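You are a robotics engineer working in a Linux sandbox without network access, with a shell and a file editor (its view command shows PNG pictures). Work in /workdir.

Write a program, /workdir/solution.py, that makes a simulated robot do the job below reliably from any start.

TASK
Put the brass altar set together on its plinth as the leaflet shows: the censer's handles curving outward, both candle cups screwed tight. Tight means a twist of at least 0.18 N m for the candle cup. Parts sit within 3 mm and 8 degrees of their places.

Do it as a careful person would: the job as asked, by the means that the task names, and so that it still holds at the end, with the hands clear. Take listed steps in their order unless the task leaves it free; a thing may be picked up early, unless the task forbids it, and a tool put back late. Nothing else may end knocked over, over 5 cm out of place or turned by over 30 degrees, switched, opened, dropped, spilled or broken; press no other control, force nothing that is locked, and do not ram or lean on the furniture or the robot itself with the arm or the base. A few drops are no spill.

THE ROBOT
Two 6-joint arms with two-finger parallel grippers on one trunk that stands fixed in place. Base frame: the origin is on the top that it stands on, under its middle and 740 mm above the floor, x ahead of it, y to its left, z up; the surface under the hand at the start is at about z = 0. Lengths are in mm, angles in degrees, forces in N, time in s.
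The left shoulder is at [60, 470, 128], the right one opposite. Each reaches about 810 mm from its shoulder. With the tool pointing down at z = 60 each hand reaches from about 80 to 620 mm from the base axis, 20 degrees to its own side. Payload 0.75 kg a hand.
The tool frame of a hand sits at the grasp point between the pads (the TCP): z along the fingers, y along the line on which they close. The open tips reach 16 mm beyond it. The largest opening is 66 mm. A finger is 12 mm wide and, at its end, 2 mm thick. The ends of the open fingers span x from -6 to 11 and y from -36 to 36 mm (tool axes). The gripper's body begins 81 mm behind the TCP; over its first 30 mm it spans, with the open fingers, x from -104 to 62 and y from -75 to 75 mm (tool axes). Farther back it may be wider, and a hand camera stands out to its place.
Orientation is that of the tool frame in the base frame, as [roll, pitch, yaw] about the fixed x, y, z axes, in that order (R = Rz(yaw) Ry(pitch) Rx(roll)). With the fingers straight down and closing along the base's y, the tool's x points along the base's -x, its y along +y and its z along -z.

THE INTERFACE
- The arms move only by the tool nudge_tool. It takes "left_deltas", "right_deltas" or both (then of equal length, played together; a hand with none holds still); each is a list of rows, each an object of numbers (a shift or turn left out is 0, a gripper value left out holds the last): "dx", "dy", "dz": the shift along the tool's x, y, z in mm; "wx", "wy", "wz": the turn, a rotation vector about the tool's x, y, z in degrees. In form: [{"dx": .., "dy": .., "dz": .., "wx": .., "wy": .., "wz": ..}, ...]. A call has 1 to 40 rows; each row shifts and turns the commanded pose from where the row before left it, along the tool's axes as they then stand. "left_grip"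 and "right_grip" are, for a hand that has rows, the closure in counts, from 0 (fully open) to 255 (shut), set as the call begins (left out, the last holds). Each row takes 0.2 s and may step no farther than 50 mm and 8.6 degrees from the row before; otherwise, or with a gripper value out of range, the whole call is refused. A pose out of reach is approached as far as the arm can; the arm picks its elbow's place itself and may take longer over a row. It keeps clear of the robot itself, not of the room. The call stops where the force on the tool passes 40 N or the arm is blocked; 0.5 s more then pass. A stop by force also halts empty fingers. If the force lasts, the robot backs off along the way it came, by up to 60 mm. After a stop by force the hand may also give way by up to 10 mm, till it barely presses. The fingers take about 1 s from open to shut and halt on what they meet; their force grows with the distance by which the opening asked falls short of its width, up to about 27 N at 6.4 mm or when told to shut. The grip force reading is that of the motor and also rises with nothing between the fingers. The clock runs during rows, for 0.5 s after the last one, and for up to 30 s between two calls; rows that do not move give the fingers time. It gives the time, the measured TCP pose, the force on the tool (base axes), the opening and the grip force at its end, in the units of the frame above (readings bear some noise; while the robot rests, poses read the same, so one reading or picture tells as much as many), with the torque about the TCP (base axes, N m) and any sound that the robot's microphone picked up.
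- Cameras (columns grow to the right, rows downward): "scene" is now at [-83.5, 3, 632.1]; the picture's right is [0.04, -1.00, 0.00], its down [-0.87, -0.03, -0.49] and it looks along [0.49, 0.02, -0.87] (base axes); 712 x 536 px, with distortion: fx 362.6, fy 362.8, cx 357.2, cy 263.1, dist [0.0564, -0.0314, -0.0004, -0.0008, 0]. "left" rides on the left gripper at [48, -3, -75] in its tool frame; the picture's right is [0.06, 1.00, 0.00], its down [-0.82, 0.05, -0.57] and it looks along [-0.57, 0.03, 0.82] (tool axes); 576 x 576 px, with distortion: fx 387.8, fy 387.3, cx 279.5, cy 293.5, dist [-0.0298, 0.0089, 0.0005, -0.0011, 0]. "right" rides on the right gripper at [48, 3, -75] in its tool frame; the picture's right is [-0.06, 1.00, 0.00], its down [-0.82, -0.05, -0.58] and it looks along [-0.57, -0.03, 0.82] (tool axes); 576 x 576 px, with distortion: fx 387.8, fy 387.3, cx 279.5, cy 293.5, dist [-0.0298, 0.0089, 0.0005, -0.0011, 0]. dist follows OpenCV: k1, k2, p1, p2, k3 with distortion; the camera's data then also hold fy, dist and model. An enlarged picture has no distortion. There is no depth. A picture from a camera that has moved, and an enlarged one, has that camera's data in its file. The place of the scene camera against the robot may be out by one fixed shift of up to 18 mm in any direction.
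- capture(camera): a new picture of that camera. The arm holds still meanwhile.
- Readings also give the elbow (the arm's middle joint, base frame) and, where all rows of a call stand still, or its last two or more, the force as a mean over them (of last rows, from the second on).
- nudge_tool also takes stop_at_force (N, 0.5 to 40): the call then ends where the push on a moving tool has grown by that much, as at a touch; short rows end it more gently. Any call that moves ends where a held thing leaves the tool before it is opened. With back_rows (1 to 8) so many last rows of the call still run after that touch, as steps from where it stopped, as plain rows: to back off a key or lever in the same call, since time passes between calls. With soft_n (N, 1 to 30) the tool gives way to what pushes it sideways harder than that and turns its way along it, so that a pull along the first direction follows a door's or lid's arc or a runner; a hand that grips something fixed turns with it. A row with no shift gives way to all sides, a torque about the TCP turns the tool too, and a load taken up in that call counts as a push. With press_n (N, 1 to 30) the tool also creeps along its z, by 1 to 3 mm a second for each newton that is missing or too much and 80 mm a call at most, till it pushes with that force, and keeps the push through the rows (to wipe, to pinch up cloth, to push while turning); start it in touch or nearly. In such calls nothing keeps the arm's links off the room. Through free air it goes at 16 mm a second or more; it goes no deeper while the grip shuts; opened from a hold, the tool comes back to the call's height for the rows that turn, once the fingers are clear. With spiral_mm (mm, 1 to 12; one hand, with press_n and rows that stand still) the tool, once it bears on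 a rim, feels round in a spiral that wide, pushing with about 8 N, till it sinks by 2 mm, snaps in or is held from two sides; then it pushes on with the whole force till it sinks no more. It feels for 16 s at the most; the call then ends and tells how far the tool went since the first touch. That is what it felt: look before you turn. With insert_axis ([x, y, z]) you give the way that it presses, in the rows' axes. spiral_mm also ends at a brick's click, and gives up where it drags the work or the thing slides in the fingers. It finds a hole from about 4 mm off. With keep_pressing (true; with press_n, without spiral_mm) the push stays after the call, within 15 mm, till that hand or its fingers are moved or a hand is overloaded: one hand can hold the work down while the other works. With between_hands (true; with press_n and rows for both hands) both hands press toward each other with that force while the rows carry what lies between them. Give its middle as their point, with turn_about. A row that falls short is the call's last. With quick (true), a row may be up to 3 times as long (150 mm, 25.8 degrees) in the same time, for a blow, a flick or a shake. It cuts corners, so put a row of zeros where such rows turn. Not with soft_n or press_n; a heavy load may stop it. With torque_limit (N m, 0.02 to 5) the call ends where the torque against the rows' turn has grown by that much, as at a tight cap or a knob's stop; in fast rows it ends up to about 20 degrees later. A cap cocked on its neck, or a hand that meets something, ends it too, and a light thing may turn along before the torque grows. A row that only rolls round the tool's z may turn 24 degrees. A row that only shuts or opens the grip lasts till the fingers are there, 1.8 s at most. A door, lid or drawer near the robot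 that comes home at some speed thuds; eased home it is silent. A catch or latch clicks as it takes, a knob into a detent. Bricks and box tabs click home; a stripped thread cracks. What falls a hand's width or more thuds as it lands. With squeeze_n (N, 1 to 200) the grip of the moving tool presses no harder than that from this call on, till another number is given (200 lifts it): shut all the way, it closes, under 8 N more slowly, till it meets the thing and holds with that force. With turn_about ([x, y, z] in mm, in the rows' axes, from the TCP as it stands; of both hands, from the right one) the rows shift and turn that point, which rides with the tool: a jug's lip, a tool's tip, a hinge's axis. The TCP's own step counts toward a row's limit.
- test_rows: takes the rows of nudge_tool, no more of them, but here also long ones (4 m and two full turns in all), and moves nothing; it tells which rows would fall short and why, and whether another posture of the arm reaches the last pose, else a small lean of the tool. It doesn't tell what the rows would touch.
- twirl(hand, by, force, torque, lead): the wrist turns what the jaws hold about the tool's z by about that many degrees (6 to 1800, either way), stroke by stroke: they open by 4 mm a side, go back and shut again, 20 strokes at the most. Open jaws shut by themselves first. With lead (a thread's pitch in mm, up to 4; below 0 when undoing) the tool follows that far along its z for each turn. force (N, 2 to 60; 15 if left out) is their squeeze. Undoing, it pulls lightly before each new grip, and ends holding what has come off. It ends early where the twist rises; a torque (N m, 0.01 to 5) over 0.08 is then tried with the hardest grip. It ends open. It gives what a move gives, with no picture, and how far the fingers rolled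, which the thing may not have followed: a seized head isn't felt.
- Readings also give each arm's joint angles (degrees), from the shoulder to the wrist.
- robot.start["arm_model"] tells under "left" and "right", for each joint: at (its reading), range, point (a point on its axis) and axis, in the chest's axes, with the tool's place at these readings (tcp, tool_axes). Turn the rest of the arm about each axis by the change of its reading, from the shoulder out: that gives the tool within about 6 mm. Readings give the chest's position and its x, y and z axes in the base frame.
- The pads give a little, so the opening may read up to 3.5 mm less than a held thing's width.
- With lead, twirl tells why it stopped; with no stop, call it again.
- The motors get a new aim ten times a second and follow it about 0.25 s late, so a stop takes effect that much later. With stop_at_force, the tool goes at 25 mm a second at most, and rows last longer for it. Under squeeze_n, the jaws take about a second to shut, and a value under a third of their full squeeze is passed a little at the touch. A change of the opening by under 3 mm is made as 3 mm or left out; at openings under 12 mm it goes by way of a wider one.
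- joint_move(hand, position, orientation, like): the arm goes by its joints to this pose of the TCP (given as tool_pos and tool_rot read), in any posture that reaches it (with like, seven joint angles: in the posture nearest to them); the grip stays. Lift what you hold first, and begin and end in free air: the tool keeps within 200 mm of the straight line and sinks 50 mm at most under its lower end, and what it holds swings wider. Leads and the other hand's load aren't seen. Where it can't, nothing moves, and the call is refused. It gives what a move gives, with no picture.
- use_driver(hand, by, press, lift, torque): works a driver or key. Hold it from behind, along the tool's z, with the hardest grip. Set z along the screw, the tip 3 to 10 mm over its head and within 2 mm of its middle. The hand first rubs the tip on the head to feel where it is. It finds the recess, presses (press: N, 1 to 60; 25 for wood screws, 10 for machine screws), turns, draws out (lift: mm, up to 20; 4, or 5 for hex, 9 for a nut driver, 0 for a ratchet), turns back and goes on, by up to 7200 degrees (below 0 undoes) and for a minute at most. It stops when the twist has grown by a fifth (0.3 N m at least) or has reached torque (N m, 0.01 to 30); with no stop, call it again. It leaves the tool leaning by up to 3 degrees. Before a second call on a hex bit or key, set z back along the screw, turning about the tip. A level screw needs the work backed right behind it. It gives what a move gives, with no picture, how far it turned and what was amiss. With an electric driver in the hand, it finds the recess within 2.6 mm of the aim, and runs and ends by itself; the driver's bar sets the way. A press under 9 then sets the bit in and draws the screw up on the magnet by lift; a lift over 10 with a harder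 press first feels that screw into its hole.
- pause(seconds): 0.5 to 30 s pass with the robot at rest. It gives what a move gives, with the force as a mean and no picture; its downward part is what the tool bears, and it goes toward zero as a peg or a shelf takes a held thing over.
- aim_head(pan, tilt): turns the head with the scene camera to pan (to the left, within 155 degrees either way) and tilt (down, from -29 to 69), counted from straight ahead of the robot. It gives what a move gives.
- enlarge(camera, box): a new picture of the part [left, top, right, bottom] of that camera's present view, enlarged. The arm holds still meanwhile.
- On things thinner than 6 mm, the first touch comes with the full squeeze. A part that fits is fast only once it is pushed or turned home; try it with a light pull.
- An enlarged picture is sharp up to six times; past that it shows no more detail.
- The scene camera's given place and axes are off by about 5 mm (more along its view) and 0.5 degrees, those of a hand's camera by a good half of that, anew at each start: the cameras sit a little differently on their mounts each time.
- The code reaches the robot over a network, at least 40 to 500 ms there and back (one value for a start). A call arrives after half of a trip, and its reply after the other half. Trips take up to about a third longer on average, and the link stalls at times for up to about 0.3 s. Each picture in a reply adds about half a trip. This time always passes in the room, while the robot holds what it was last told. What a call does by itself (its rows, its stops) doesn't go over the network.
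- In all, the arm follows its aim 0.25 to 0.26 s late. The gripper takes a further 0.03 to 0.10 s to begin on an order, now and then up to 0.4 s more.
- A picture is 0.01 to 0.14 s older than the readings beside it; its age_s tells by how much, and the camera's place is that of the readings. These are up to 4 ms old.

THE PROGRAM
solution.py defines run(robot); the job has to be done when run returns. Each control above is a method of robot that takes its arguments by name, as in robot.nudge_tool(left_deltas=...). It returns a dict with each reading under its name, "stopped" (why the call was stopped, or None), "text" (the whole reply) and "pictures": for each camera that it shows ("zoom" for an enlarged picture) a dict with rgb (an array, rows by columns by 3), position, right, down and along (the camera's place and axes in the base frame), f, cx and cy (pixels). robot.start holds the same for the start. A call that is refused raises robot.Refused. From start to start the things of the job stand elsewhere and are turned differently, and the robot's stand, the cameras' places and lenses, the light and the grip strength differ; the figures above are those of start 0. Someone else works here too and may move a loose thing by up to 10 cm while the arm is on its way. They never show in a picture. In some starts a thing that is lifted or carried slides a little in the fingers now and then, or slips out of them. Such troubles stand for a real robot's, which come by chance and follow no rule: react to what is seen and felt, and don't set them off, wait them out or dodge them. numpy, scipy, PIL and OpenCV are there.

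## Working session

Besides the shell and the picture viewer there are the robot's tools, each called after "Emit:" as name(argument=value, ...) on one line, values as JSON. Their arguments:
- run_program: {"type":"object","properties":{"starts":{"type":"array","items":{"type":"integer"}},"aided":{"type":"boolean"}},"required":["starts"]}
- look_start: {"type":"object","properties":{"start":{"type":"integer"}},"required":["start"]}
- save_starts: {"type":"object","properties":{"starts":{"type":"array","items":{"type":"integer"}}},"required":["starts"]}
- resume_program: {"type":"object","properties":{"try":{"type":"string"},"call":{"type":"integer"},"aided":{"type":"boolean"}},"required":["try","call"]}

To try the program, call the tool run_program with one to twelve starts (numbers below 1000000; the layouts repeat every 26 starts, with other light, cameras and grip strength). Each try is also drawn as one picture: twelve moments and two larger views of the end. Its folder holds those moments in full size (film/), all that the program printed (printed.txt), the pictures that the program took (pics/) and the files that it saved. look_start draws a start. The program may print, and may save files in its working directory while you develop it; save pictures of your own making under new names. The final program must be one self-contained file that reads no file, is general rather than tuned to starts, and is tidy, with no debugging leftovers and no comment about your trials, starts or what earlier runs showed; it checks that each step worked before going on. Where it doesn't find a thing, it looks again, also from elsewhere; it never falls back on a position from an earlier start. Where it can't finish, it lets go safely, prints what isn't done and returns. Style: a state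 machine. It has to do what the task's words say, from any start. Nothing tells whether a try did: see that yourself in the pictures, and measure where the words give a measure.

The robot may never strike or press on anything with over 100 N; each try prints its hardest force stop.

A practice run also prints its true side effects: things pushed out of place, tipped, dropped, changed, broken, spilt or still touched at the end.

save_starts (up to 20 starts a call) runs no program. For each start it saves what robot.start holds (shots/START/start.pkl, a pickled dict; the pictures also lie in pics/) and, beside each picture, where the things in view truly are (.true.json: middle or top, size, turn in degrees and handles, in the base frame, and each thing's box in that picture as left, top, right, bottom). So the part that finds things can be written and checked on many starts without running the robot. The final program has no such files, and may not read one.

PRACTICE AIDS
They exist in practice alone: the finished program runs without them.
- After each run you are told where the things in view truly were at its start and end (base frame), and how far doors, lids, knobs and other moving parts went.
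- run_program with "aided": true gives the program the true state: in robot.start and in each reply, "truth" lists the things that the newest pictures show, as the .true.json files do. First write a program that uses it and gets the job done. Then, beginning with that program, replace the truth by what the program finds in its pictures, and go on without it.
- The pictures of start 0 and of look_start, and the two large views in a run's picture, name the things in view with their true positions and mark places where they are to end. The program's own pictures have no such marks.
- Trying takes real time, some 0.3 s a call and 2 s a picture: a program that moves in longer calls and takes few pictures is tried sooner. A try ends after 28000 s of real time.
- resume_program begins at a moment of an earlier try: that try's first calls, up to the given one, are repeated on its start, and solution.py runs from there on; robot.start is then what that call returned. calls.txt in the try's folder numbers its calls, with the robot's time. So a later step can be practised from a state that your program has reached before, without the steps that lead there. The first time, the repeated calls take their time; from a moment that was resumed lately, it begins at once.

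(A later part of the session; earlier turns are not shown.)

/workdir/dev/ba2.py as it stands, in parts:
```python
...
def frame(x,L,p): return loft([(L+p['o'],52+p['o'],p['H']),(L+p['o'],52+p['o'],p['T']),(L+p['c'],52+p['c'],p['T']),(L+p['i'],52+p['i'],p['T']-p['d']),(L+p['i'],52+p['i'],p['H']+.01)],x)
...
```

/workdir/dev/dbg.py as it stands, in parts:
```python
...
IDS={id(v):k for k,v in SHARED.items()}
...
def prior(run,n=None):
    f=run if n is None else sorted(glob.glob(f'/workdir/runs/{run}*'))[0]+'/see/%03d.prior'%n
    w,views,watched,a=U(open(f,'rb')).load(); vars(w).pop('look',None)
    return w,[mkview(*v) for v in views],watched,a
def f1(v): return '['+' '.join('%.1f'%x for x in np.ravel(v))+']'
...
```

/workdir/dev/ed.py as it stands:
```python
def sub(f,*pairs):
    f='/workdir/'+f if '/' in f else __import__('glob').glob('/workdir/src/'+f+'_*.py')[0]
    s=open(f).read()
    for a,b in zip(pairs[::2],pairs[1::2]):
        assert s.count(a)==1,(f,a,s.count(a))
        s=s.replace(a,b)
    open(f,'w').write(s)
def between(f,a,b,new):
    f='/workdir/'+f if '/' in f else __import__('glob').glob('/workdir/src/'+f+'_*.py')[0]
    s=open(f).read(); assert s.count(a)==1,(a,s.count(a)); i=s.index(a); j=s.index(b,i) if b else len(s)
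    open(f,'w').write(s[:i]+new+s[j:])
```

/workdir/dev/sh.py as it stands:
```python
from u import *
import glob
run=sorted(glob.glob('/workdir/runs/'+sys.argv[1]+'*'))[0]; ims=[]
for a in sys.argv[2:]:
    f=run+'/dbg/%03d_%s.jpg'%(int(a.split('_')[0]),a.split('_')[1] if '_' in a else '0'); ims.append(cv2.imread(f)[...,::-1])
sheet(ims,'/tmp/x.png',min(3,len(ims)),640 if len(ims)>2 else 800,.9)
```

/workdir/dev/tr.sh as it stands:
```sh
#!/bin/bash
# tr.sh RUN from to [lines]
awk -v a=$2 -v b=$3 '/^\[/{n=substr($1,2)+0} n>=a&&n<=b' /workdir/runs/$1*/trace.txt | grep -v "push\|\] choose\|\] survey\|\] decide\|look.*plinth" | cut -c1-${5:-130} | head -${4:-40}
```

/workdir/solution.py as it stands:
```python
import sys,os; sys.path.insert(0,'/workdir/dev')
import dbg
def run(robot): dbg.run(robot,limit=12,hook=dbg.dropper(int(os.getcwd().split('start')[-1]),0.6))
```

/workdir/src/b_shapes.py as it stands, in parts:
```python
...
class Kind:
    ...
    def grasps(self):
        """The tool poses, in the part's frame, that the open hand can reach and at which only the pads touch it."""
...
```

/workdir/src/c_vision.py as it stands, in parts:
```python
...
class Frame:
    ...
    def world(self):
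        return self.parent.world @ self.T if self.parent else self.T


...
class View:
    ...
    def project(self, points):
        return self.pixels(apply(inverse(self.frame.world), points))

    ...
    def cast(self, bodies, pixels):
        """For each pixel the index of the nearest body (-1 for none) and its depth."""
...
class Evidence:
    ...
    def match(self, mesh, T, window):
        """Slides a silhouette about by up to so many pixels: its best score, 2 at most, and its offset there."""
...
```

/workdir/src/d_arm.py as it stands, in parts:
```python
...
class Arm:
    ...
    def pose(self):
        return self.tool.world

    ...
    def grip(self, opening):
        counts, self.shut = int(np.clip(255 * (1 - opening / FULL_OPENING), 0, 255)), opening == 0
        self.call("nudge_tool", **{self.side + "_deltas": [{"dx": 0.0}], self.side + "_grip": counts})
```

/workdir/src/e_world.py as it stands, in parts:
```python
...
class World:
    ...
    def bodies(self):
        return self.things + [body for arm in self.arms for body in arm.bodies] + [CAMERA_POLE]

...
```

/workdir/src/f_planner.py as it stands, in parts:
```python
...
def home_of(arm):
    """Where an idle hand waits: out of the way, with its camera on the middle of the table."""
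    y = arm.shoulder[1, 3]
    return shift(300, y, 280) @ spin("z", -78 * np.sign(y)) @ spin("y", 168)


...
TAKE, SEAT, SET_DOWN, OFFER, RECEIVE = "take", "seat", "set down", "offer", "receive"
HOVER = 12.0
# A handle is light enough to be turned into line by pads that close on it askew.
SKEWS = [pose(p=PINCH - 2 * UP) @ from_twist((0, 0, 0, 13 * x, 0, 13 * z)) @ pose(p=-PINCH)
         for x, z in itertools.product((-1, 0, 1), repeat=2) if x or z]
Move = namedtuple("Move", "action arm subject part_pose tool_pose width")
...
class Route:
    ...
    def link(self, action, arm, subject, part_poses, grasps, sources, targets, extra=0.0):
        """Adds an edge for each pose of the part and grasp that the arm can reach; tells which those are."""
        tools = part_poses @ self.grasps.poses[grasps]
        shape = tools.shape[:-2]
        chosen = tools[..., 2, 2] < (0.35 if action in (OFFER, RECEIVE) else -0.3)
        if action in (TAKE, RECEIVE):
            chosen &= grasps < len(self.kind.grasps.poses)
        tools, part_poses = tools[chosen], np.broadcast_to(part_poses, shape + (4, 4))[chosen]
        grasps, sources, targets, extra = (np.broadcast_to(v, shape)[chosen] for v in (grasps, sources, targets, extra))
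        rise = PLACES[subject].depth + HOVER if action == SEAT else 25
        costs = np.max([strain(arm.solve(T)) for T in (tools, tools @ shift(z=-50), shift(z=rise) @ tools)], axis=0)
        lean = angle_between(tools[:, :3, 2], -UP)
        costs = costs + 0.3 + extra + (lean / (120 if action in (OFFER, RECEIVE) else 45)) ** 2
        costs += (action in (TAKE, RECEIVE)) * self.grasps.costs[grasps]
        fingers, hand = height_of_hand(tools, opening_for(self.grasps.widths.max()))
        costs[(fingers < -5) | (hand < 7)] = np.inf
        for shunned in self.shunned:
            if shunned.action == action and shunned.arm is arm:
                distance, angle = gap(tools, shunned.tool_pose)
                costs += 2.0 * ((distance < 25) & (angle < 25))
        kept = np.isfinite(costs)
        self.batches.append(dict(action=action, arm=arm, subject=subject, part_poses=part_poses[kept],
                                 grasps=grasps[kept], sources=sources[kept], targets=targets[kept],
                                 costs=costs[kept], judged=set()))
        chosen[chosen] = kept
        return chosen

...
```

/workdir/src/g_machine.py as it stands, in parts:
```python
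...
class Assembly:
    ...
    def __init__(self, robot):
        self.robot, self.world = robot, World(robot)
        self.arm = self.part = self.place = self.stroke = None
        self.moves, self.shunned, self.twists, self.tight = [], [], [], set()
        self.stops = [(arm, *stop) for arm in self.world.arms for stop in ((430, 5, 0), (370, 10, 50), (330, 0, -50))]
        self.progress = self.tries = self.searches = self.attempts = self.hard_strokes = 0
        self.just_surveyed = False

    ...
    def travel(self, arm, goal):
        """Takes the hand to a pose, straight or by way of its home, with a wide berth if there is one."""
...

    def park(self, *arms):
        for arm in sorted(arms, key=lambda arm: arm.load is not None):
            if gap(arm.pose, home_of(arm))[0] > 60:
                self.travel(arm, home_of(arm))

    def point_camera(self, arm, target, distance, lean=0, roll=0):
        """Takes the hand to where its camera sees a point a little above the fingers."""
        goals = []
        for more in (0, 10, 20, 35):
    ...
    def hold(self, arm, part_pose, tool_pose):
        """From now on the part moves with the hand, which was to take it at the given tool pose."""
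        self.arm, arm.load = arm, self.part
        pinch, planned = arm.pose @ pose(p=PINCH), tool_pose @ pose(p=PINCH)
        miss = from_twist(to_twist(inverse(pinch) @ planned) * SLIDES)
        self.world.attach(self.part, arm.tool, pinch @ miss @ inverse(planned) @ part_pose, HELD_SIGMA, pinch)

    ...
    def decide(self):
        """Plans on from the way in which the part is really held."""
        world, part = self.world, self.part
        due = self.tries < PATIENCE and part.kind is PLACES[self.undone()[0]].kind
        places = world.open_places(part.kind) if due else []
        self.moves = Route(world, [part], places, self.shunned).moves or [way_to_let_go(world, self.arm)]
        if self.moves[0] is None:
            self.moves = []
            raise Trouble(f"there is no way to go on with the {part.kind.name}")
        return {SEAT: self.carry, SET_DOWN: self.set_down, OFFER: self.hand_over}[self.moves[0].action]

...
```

```bash
cd /workdir/dev; sh tr.sh 026_start25 825 1006 150 120 | grep -v "align $" | grep -v "^\[.*insert" | cut -c1-100 | awk '/offset/{printf "%s", substr($0,13); next}{print "\n" $0}' | grep -v '^$' | cut -c1-1400 | head -30; awk '/^\[8[5-9].*insert/,/^\[8.*align/' ../runs/026_start25/trace.txt | cut -c1-150 | head -30
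```

```text
[825 1360s 1120r] carry seat:l30 second cup
Trouble in 'carry': DROP cup
[830 1370s 1127r] recover 
   forget cup [171.6 99.3 80.3]
   found cup q0.89 [225.7 176.4 12.9] tilt 76
[835 1378s 1134r] reach take:l6 seat:l69 second cup
   look 122 s1.3 cup:90/95 
[841 1395s 1143r] grasp 
      shut 26.0 of 26.6 force 31.8
   look 123 s0.3 cup:97 
[850 1405s 1149r] carry seat:l69 second cup
 [-1.4 0.9 17.1 0.1 1.0 -0.0] [-2.4 -0.3 7.5 -0.8 -0.7 -0.0] [-1.8 0.4 12.8 -0.6 -0.2 -0.0] [0.3 -0.4 8.6 -0.0 -0.4 0.0] [-0.2 0.3 12.1 -0.0 -0.3 -0.0] [0.4 -2.0 8.4 -0.2 -0.5 0.0] [1.6 -3.0 13.7 -0.2 0.2 -0.0] [-0.2 -0.4 15.1 -0.0 -0.1 -0.0] [-0.9 0.6 8.0 -0.4 -1.0 -0.0] [1.1 1.9 13.7 -0.5 -1.0 -0.0] [-2.2 0.4 6.6 -0.3 -0.6 -0.0] [-1.6 1.3 14.2 -0.3 -0.4 -0.0] [1.2 -2.3 7.8 0.2 -0.4 -0.0] [2.6 -1.3 13.0 0.2 -0.3 0.0] [0.2 1.5 7.6 -0.3 -0.5 -0.0] [0.3 1.8 13.2 -0.5 -0.6 -0.0] [-1.2 -0.6 5.8 0.2 2.2 0.0] [0.1 0.8 13.5 0.2 0.7 0.0] [2.1 0.2 16.4 -0.2 -0.9 0.0] [1.9 -0.8 7.9 -0.2 -0.6 -0.0] [2.7 -2.1 13.0 -0.1 -0.7 -0.0] [-1.7 -0.2 0.7 -0.0 -0.8 -0.0]
[1001 1553s 1421r] release 
 [0.1 -0.1 -0.0 -0.0 -0.7 -0.0]
[862 1428s 1170r] insert 
      push [0.2 -0.5 -4.0] miss [-0.5 -0.0 -0.6] F [-0.8 -0.4 3.3]
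      push [0.5 0.0 -4.0] miss [-0.2 -0.3 2.2] F [-2.1 -0.6 6.9]
      push [0.2 0.3 -4.0] miss [0.1 -0.5 3.9] F [-2.0 -1.9 8.8]
      push [-0.2 0.5 -4.0] miss [0.1 -0.6 3.9] F [-2.3 -0.4 8.6]
   look 125 s9.5 cup:100/100/- plinth:85/50/- stand:-/78/- bowl:-/100/- lid:-/87/20 handle:-/100/- dish:92/-/- NOT foot handle stem
      offset [-2.4 -0.3 7.5 -0.8 -0.7 -0.0]
      push [0.0 0.0 6.1] miss [0.6 0.4 -0.4] F [1.0 0.3 -9.3]
[870 1436s 1191r] align 
[874 1439s 1196r] insert 
      push [-0.1 0.0 -4.0] miss [0.3 0.1 0.8] F [0.3 -4.1 4.6]
      push [-0.4 -0.2 -4.0] miss [0.6 -0.0 4.0] F [-2.3 5.2 8.6]
      push [-0.6 0.0 -4.1] miss [0.6 -0.1 4.1] F [-1.0 4.5 7.4]
   look 127 s3.1 cup:100/100/- plinth:100/-/- foot:61/-/- stand:-/84/- bowl:-/89/- lid:-/87/0 handle:-/100/- dish:73/-/- NOT handle stem
      offset [0.3 -0.4 8.6 -0.0 -0.4 0.0]
      push [0.0 0.0 5.0] miss [-0.7 0.5 -1.3] F [1.9 0.6 -8.1]
[881 1446s 1211r] align 
[887 1450s 1217r] insert 
      push [0.2 -0.0 -4.0] miss [0.3 -0.5 1.2] F [-0.1 -0.7 4.8]
      push [-0.4 0.5 -4.0] miss [1.1 -1.2 4.2] F [-0.4 -1.5 8.6]
      push [-1.1 1.2 -4.1] miss [1.1 -1.2 4.0] F [0.0 4.7 6.5]
   look 129 s2.1 cup:100/100/- plinth:100/-/- foot:56/-/- stand:-/92/- bowl:-/100/- lid:-/83/13 handle:-/100/- dish:87/-/- NOT stem
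      offset [0.4 -2.0 8.4 -0.2 -0.5 0.0]
      push [0.0 0.0 5.2] miss [-0.2 -0.8 0.2] F [2.2 0.0 -8.5]
[894 1456s 1232r] align 
```

```bash
cd /workdir/dev; python sh.py 026_start25 124_0 124_1 124_2 127_0 127_1 127_2
```

```text
(no output)
```

View /tmp/x.png

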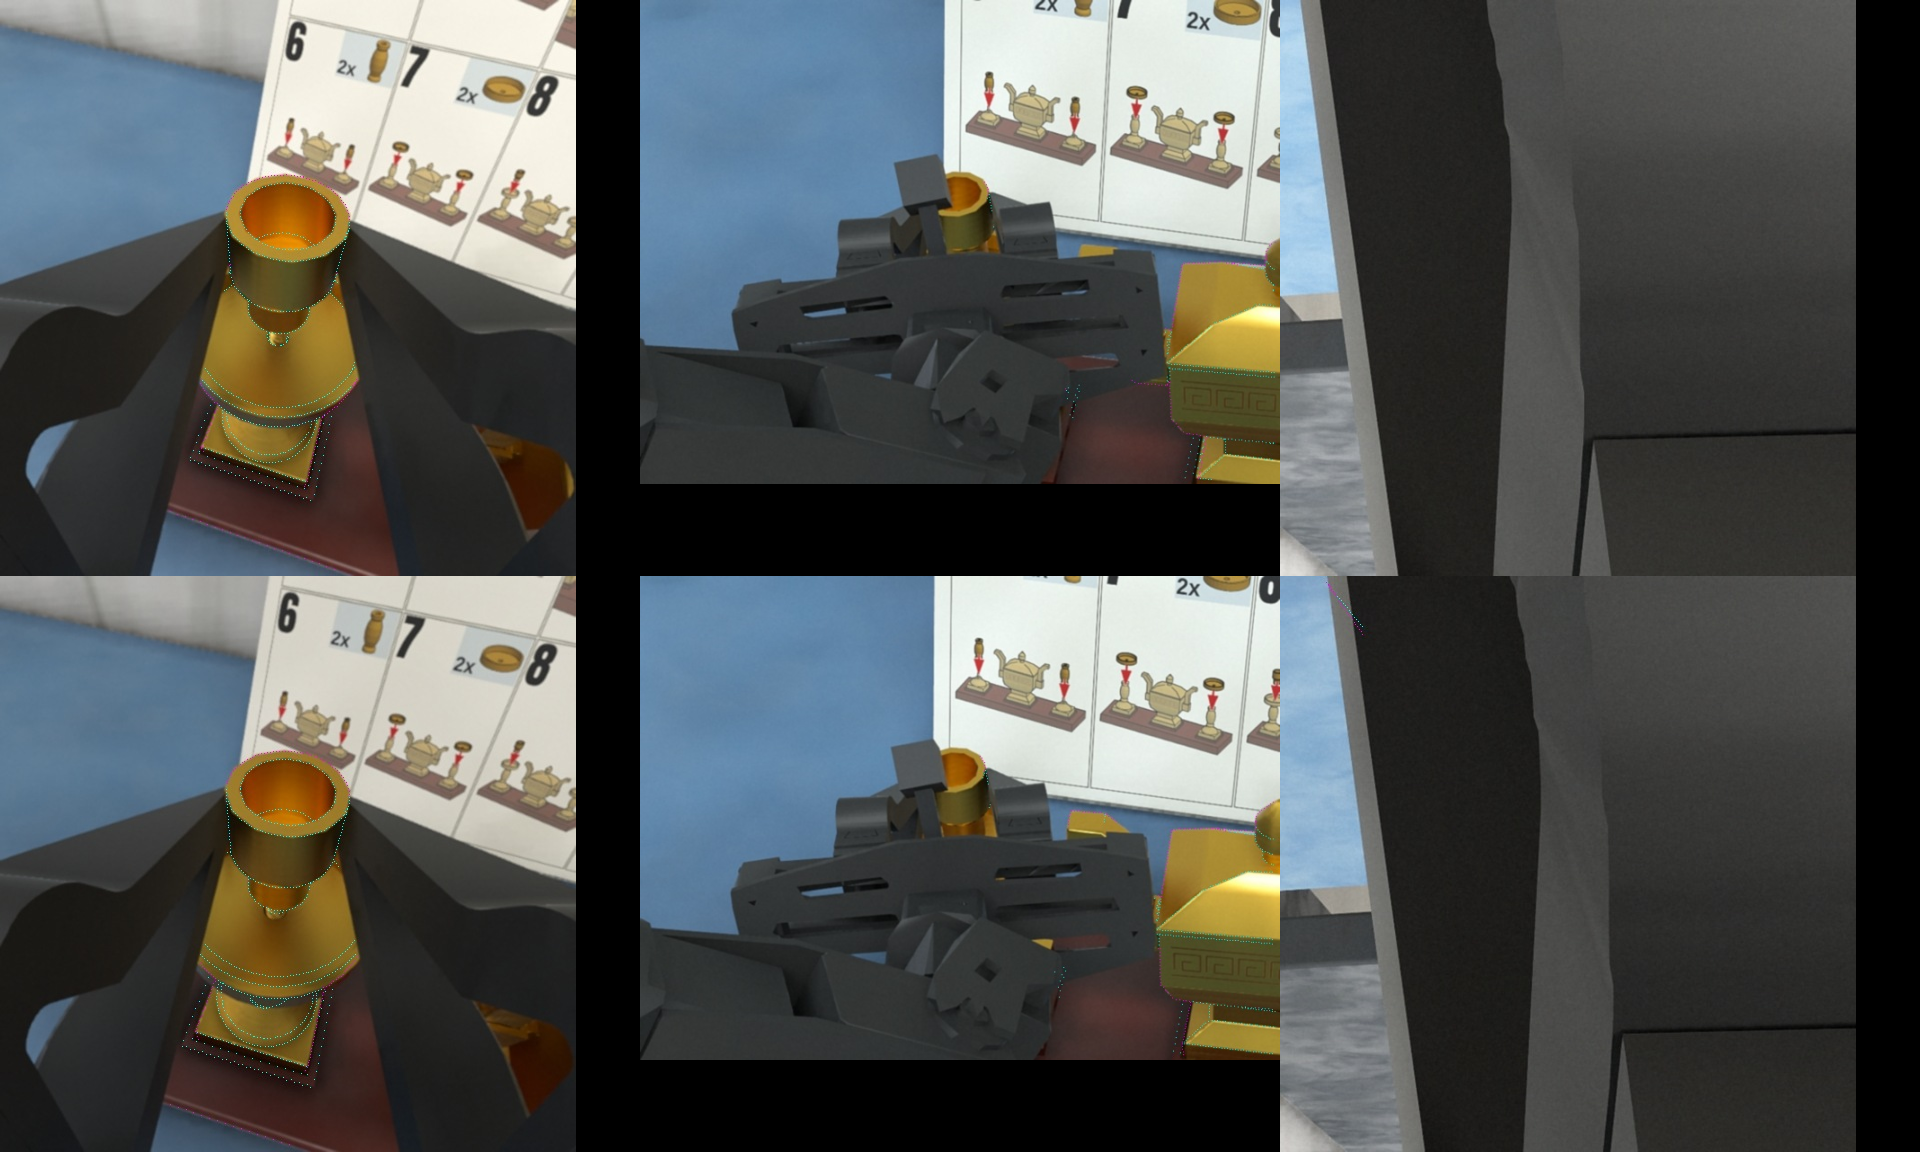

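```bash
cd /workdir/dev; cat > t80.py <<'E'
from dbg import *
w,views,watched,a=prior('026_start25',127)
v=views[2]; print(f1(v.frame.world[:3,3]),f1(v.frame.world[:3,2]),v.focal,v.centre,v.size)
for arm in w.arms: print(arm.side,f1(arm.pose[:3,3]),f1(arm.pose[:3,2]),f1(arm.joints),arm.opening)
px=np.mgrid[30:576:100,30:576:100].reshape(2,-1).T.astype(float); i,d=v.cast(w.bodies,px)
print([ (IDS.get(id(w.bodies[k].mesh)),int(x)) for k,x in zip(i,d)][::3]); print(v.project(watched[0].world[:3,3]))
E
python t80.py
```

```text
[282.6 -526.6 342.3] [0.2 0.7 -0.7] [2268.3 2268.3] [ -35.7 -885. ] [576 576]
left [366.1 182.5 160.9] [0.9 0.2 -0.4] [-69.0 10.6 116.7 73.3 72.9 54.9] 26.0
right [299.3 -470.1 281.3] [0.0 0.2 -1.0] [-7.5 -23.4 104.0 9.0 96.9 -84.2] 0.0
[('polem', 1000000), ('polem', 1000000), ('f2', 41), ('f2', 52), ('f2', 22), ('f2', 21), ('f2', 22), ('f2', 20), ('f2', 22), ('f2', 20), ('f2', 22), ('f2', 20)]
[285.7  257.41]
```

```bash
cd /workdir/dev; awk '/^\[/{n=substr($1,2)+0} n>=501&&n<=700' ../runs/026_start29/trace.txt | grep -v "push\|\] choose\|\] decide" | cut -c1-150 | head -70
```

```text
[501 785s 608r] carry seat:l1 second stem
Trouble in 'carry': DROP stem
[506 796s 614r] recover 
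   forget stem [419.7 361.2 106.6]
[506 796s 614r] survey 
   look 73 s1.9 plinth:87 foot:71 foot:72 bowl:100 lid:100 handle:91 handle:94 NOT stand
   found stem q0.91 [372.9 356.5 12.7] tilt 94
[511 802s 620r] reach take:l0 seat:l0 second stem
   look 74 s0.9 stem:98/100 
[516 815s 627r] grasp 
      shut 23.8 of 25.3 force 33.2
   look 75 s1.0 stem:98 
[528 830s 635r] carry seat:l0 second stem
[531 846s 647r] align 
   look 76 s6.3 stem:85/100/82 plinth:98/80/- foot:32/93/- bowl:88/100/100 lid:88/92/96 handle:-/96/7 handle:-/-/- NOT foot stand
      offset [1.0 -1.4 85.2 -0.0 0.1 0.0]
   look 77 s5.0 stem:81/100/90 plinth:99/78/- foot:85/91/- bowl:100/94/100 lid:90/92/96 handle:-/95/5 handle:-/-/100 NOT foot stand
      offset [1.0 -0.3 79.7 -0.2 -0.3 -0.0]
[540 853s 659r] insert 
   look 78 s4.4 stem:87/90/100 plinth:96/90/43 foot:98/90/70 stand:75/100/67 bowl:100/100/87 lid:80/88/100 handle:-/96/0 handle:-/-/100 NOT foot
      offset [-0.1 0.8 0.1 0.0 -0.1 0.0]
[553 869s 678r] release 
   look 79 s4.1 stem:85/85/100 plinth:90/89/34 foot:96/90/83 stand:58/92/70 bowl:100/100/86 lid:78/91/96 handle:-/95/46 handle:-/-/100 NOT foot
      offset [0.0 0.8 0.2 0.1 -0.1 -0.0]
[558 876s 688r] reach take:l26 seat:l70 first stem
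   look 80 s1.5 stem:94/66 
[565 892s 698r] grasp 
      shut 23.8 of 25.3 force 32.5
   look 81 s0.3 stem:96 
[574 903s 705r] carry seat:l69 first stem
[577 919s 717r] align 
   look 82 s3.5 stem:100/-/100 plinth:-/-/51 foot:-/-/62 stand:-/-/66 bowl:-/-/76 lid:-/82/100 handle:-/100/- NOT foot handle stem
Trouble in 'align': the seat of the first stem is not where it should be
[580 919s 721r] recover 
   look 83 s0.3 stem:100 
[582 923s 724r] survey 
   look 84 s2.7 plinth:88 foot:62 foot:58 bowl:100 lid:100 handle:100 handle:94 stem:70 NOT stand
[587 935s 736r] carry seat:l71 first stem
[590 947s 746r] align 
   look 85 s2.0 stem:100/-/100 plinth:-/-/57 foot:-/-/58 stand:-/-/74 bowl:-/-/67 lid:-/78/100 handle:-/100/- NOT foot handle stem
Trouble in 'align': the seat of the first stem is not where it should be
[593 947s 750r] recover 
   look 86 s0.3 stem:100 
[595 951s 754r] survey 
   look 87 s2.0 plinth:87 foot:72 foot:58 bowl:100 lid:100 handle:100 handle:94 stem:60 NOT stand
[600 964s 764r] carry seat:l71 first stem
[603 981s 779r] align 
   look 88 s1.9 stem:99/-/100 plinth:-/-/65 foot:-/-/60 stand:-/-/60 bowl:-/-/72 lid:-/81/100 handle:-/100/- NOT foot handle stem
Trouble in 'align': the seat of the first stem is not where it should be
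[606 981s 782r] recover 
   look 89 s0.2 stem:100 
[608 985s 785r] survey 
   look 90 s1.8 plinth:87 foot:68 foot:58 bowl:100 lid:100 handle:100 handle:94 stem:60 NOT stand
[613 1002s 799r] carry seat:l71 first stem
[616 1019s 813r] align 
   look 91 s2.6 stem:100/-/100 plinth:-/-/63 foot:-/-/62 stand:-/-/62 bowl:-/-/65 lid:-/85/100 handle:-/100/- NOT foot handle stem
   forget foot [401.0 -3.0 79.2]
Trouble in 'align': the seat of the first stem is not where it should be
[619 1019s 816r] recover 
   look 92 s0.2 stem:100 
[621 1023s 819r] survey 
   look 93 s2.0 plinth:92 foot:58 bowl:100 lid:100 handle:100 handle:94 NOT stand stem
   found foot q0.86 [402.1 -3.3 79.9] tilt 0
[627 1041s 836r] carry seat:l70 first stem
[630 1060s 850r] align 
   look 94 s2.0 stem:100/-/100 plinth:-/-/66 foot:-/-/64 stand:-/-/65 bowl:-/-/76 lid:-/79/100 handle:-/100/- NOT handle stem foot
   forget foot [402.9 -2.2 79.9]
Trouble in 'align': the seat of the first stem is not where it should be
[633 1060s 853r] recover 
   look 95 s0.2 stem:100 
```

```bash
cd /workdir/dev; cat > t81.py <<'E'
import glob,re,sys,collections
S=collections.defaultdict(list)
for pat in sys.argv[1:]:
  for f in sorted(glob.glob(f'/workdir/runs/{pat}*/trace.txt')):
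    cur=None
    for l in open(f):
        m=re.match(r'\[(\d+) .*?\] (\w+) ?(.*)',l)
        if m:
            st=m[2]
            if st=='carry':
                g=re.match(r'seat:(\w)(\d+) (.*)',m[3]); cur=[g[3].split()[-1],int(g[2]),0]
            elif st=='insert' and cur: cur[2]+=1
            elif st=='release' and cur: S[cur[0],min(cur[1]//15*15,60)].append(str(cur[2])); cur=None
        elif l.startswith('Trouble') and cur:
            if 'DROP' not in l and 'held thing' not in l: S[cur[0],min(cur[1]//15*15,60)].append('X%d'%cur[2])
            cur=None
for k in sorted(S):
    c=collections.Counter(S[k]); print(k,dict(sorted(c.items())))
E
python t81.py 018 019 020 023 025 026
```

```text
('bowl', 0) {'1': 22}
('bowl', 15) {'1': 8}
('bowl', 30) {'1': 3, 'X0': 1}
('cup', 30) {'1': 26, '2': 3, '5': 1, '6': 1, 'X0': 1, 'X1': 1}
('cup', 45) {'1': 7, '4': 1, 'X0': 1, 'X13': 1}
('cup', 60) {'1': 3, '10': 1, '5': 1}
('dish', 0) {'1': 36}
('dish', 15) {'1': 20}
('dish', 30) {'1': 1, '2': 1, '3': 1}
('foot', 0) {'1': 52, '2': 1}
('foot', 15) {'1': 13}
('foot', 30) {'1': 1}
('foot', 45) {'1': 1}
('handle', 0) {'1': 27, '2': 5, 'X0': 1}
('handle', 15) {'1': 11}
('handle', 30) {'1': 14, '2': 1, '3': 1, 'X0': 4}
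('handle', 45) {'1': 1, 'X13': 1}
('handle', 60) {'2': 1, 'X0': 5, 'X13': 1}
('lid', 0) {'1': 21}
('lid', 15) {'1': 11}
('stand', 0) {'1': 27}
('stand', 15) {'1': 7}
('stem', 0) {'1': 31}
('stem', 15) {'1': 12}
('stem', 30) {'1': 2}
('stem', 45) {'1': 7}
('stem', 60) {'1': 7, 'X0': 5}
```

```bash
cd /workdir/dev; awk '/^\[/{n=substr($1,2)+0} n>=203&&n<=300' ../runs/026_start21/trace.txt | grep -v "push\|\] choose\|\] decide" | cut -c1-150 | head -50;  awk '/^\[/{n=substr($1,2)+0} n>=495&&n<=630' ../runs/026_start25/trace.txt | grep -v "push\|\] choose\|\] decide\|look.*plinth\|survey" | cut -c1-150 | head -50
```

```text
[203 313s 243r] carry seat:l20 bowl
Trouble in 'carry': DROP bowl
[208 323s 249r] recover 
   forget bowl [382.3 55.8 133.0]
[208 323s 249r] survey 
   look 32 s1.6 plinth:79 foot:80 foot:57 stand:52 
   found bowl q0.86 [356.8 35.0 30.6] tilt 57
[213 334s 259r] reach take:l53 offe:l50 rece:r60 set :r0 take:l20 seat:l20 bowl
   look 33 s2.5 bowl:83/95 
[218 348s 266r] grasp 
      shut 35.9 of 36 force 22.2
   look 34 s1.0 bowl:99 
[230 364s 279r] hand_over offe:l51 rece:r60 set :r0 take:l20 seat:l20 bowl
   look 35 s0.6 bowl:100 
   look 36 s6.2 bowl:99/97 
      shut 3.7 of 56 force 21.7
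Trouble in 'hand_over': the fingers have not closed on the censer bowl
[244 391s 301r] recover 
   look 37 s2.8 bowl:92 
[248 397s 306r] survey 
   look 38 s0.9 plinth:87 foot:80 foot:65 stand:52 
[254 411s 318r] hand_over offe:l62 rece:r61 set :r10 take:l20 seat:l20 bowl
   look 39 s0.9 bowl:61 
   look 40 s3.0 bowl:98/94 
      shut 55.9 of 56 force 22.0
   look 41 s0.5 bowl:99 
[274 460s 355r] set_down set :r10 take:l20 seat:l20 bowl
   look 42 s0.4 bowl:88 
   look 43 s1.8 bowl:68 
[283 479s 369r] reach take:l20 seat:l20 bowl
   look 44 s5.2 bowl:31/99 
[292 506s 382r] reach take:l20 seat:l20 bowl
   look 45 s3.6 bowl:98/100 
[300 527s 393r] grasp 
      shut 55.9 of 56 force 22.2
   look 46 s0.3 bowl:87 
[495 766s 613r] carry seat:r27 first stem
Trouble in 'carry': DROP stem
[502 790s 630r] recover 
   forget stem [438.9 -46.1 83.5]
[506 800s 636r] reach take:l34 seat:l60 second stem
   look 75 s1.3 stem:95/80 
[512 813s 643r] grasp 
      shut 22.4 of 25.3 force 31.9
   look 76 s0.5 stem:100 
[521 824s 650r] carry seat:l59 second stem
[524 839s 662r] align 
      offset [-3.2 -0.4 83.7 -0.7 0.2 0.0]
[529 843s 668r] insert 
      offset [0.1 0.3 -0.0 -0.0 0.2 0.0]
[541 857s 690r] release 
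      offset [0.3 0.3 -0.0 -0.2 0.0 0.0]
[546 862s 698r] search 
[552 873s 705r] search 
[556 877s 709r] search 
[560 880s 712r] search 
[564 884s 716r] search 
[574 911s 731r] search 
[582 929s 744r] search 
   found stem q0.75 [499.4 12.9 12.8] tilt 86
[591 942s 757r] reach take:r24 set :r16 take:r44 seat:r49 first stem
   look 87 s2.2 stem:89/95 
[599 973s 774r] grasp 
      shut 22.5 of 25.3 force 32.0
   look 88 s0.3 stem:99 
[609 986s 784r] hand_over offe:r64 rece:l46 set :l10 take:r0 seat:r1 first stem
   look 89 s0.2 stem:98 
   look 90 s2.2 stem:97/95 
      shut 22.5 of 25.3 force 32.2
   look 91 s0.7 stem:97 
[629 1064s 850r] set_down set :l9 take:r0 seat:r1 first stem
   look 92 s0.3 stem:96 
   look 93 s1.2 stem:95 
```

```bash
cd /workdir/dev; python - <<'E'
from ed import *
sub('f','''        costs += (action in (TAKE, RECEIVE)) * self.grasps.costs[grasps]
''','''        costs += (action in (TAKE, RECEIVE)) * self.grasps.costs[grasps]
        costs += (action == SEAT) * (np.maximum(lean - CLEAR_VIEW, 0) / 18) ** 2
''','''HOVER = 12.0
''','''HOVER = 12.0
# A hand that leans farther than this hides the seat from the other cameras.
CLEAR_VIEW = 40.0
''')
sub('g','''                self.travel(arm, home_of(arm))

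''','''                self.travel(arm, home_of(arm))
            if not arm.load and arm.opening < FULL_OPENING - 8:
                arm.grip(FULL_OPENING)

''','''    def park(self, *arms):
''','''    def park(self, *arms):
        """Takes hands home, and opens the empty ones so that their cameras see between the fingers."""
''','self.progress = self.tries = self.searches = self.attempts = self.hard_strokes = 0',
'self.progress = self.tries = self.searches = self.attempts = self.fumbles = self.hard_strokes = 0',
'''        self.arm, arm.load = arm, self.part
''','''        self.arm, arm.load, self.fumbles = arm, self.part, 0
''','''        """Plans on from the way in which the part is really held."""''','''        """Plans on from the way in which the part is really held; a hold that keeps giving trouble is given up."""''',
'due = self.tries < PATIENCE and part.kind','due = self.tries < PATIENCE and self.fumbles < 2 and part.kind',
'''        self.moves = []
        for arm in world.arms:
''','''        self.moves, self.fumbles = [], self.fumbles + 1
        for arm in world.arms:
''')
E
python lint.py x; time python t22.py 0 3 7 9 13 21 2>&1 | cut -c1-420
```

```text
undefined set()
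no attr set()
unused [] []
long []
0 ndle 6.0 1s take:r10 offe:r40 rece:l60 seat:l0 | ndle 6.5 1s take:r10 offe:r38 rece:l63 seat:l20
3 ndle 6.0 1s take:r10 offe:r40 rece:l60 seat:l0 | ndle 6.7 1s take:r10 offe:r38 rece:l63 seat:l20
7 bowl 3.1 0s take:l40 seat:l40 | ndle 5.5 1s take:r0 offe:r60 rece:l31 seat:l10 | ndle 5.5 1s take:r0 offe:r60 rece:l31 seat:l10
9 ndle 5.5 1s take:r0 offe:r30 rece:l61 seat:l10 | ndle 6.3 1s take:r10 offe:r38 rece:l63 seat:l20
13 ndle 5.5 1s take:r0 offe:r60 rece:l31 seat:l10 | ndle 7.4 1s take:r10 offe:r50 rece:l30 seat:l0
21 ndle 6.0 1s take:r0 offe:r30 rece:l61 seat:l10 | ndle 7.7 1s take:r0 offe:r60 rece:l33 seat:l30
real	0m54.326s
user	1m15.612s
sys	0m0.278s
```

```bash
cd /workdir; cp dev/stub.py solution.py; cat solution.py; rm -rf old/src_026; cp -r src old/src_026; df -h . | tail -1; du -sh runs
```

```text
import sys; sys.path.insert(0,'/workdir/dev')
import dbg
def run(robot): dbg.run(robot)
/dev/vda        252G   16G   67G  19% /
14G	runs
```

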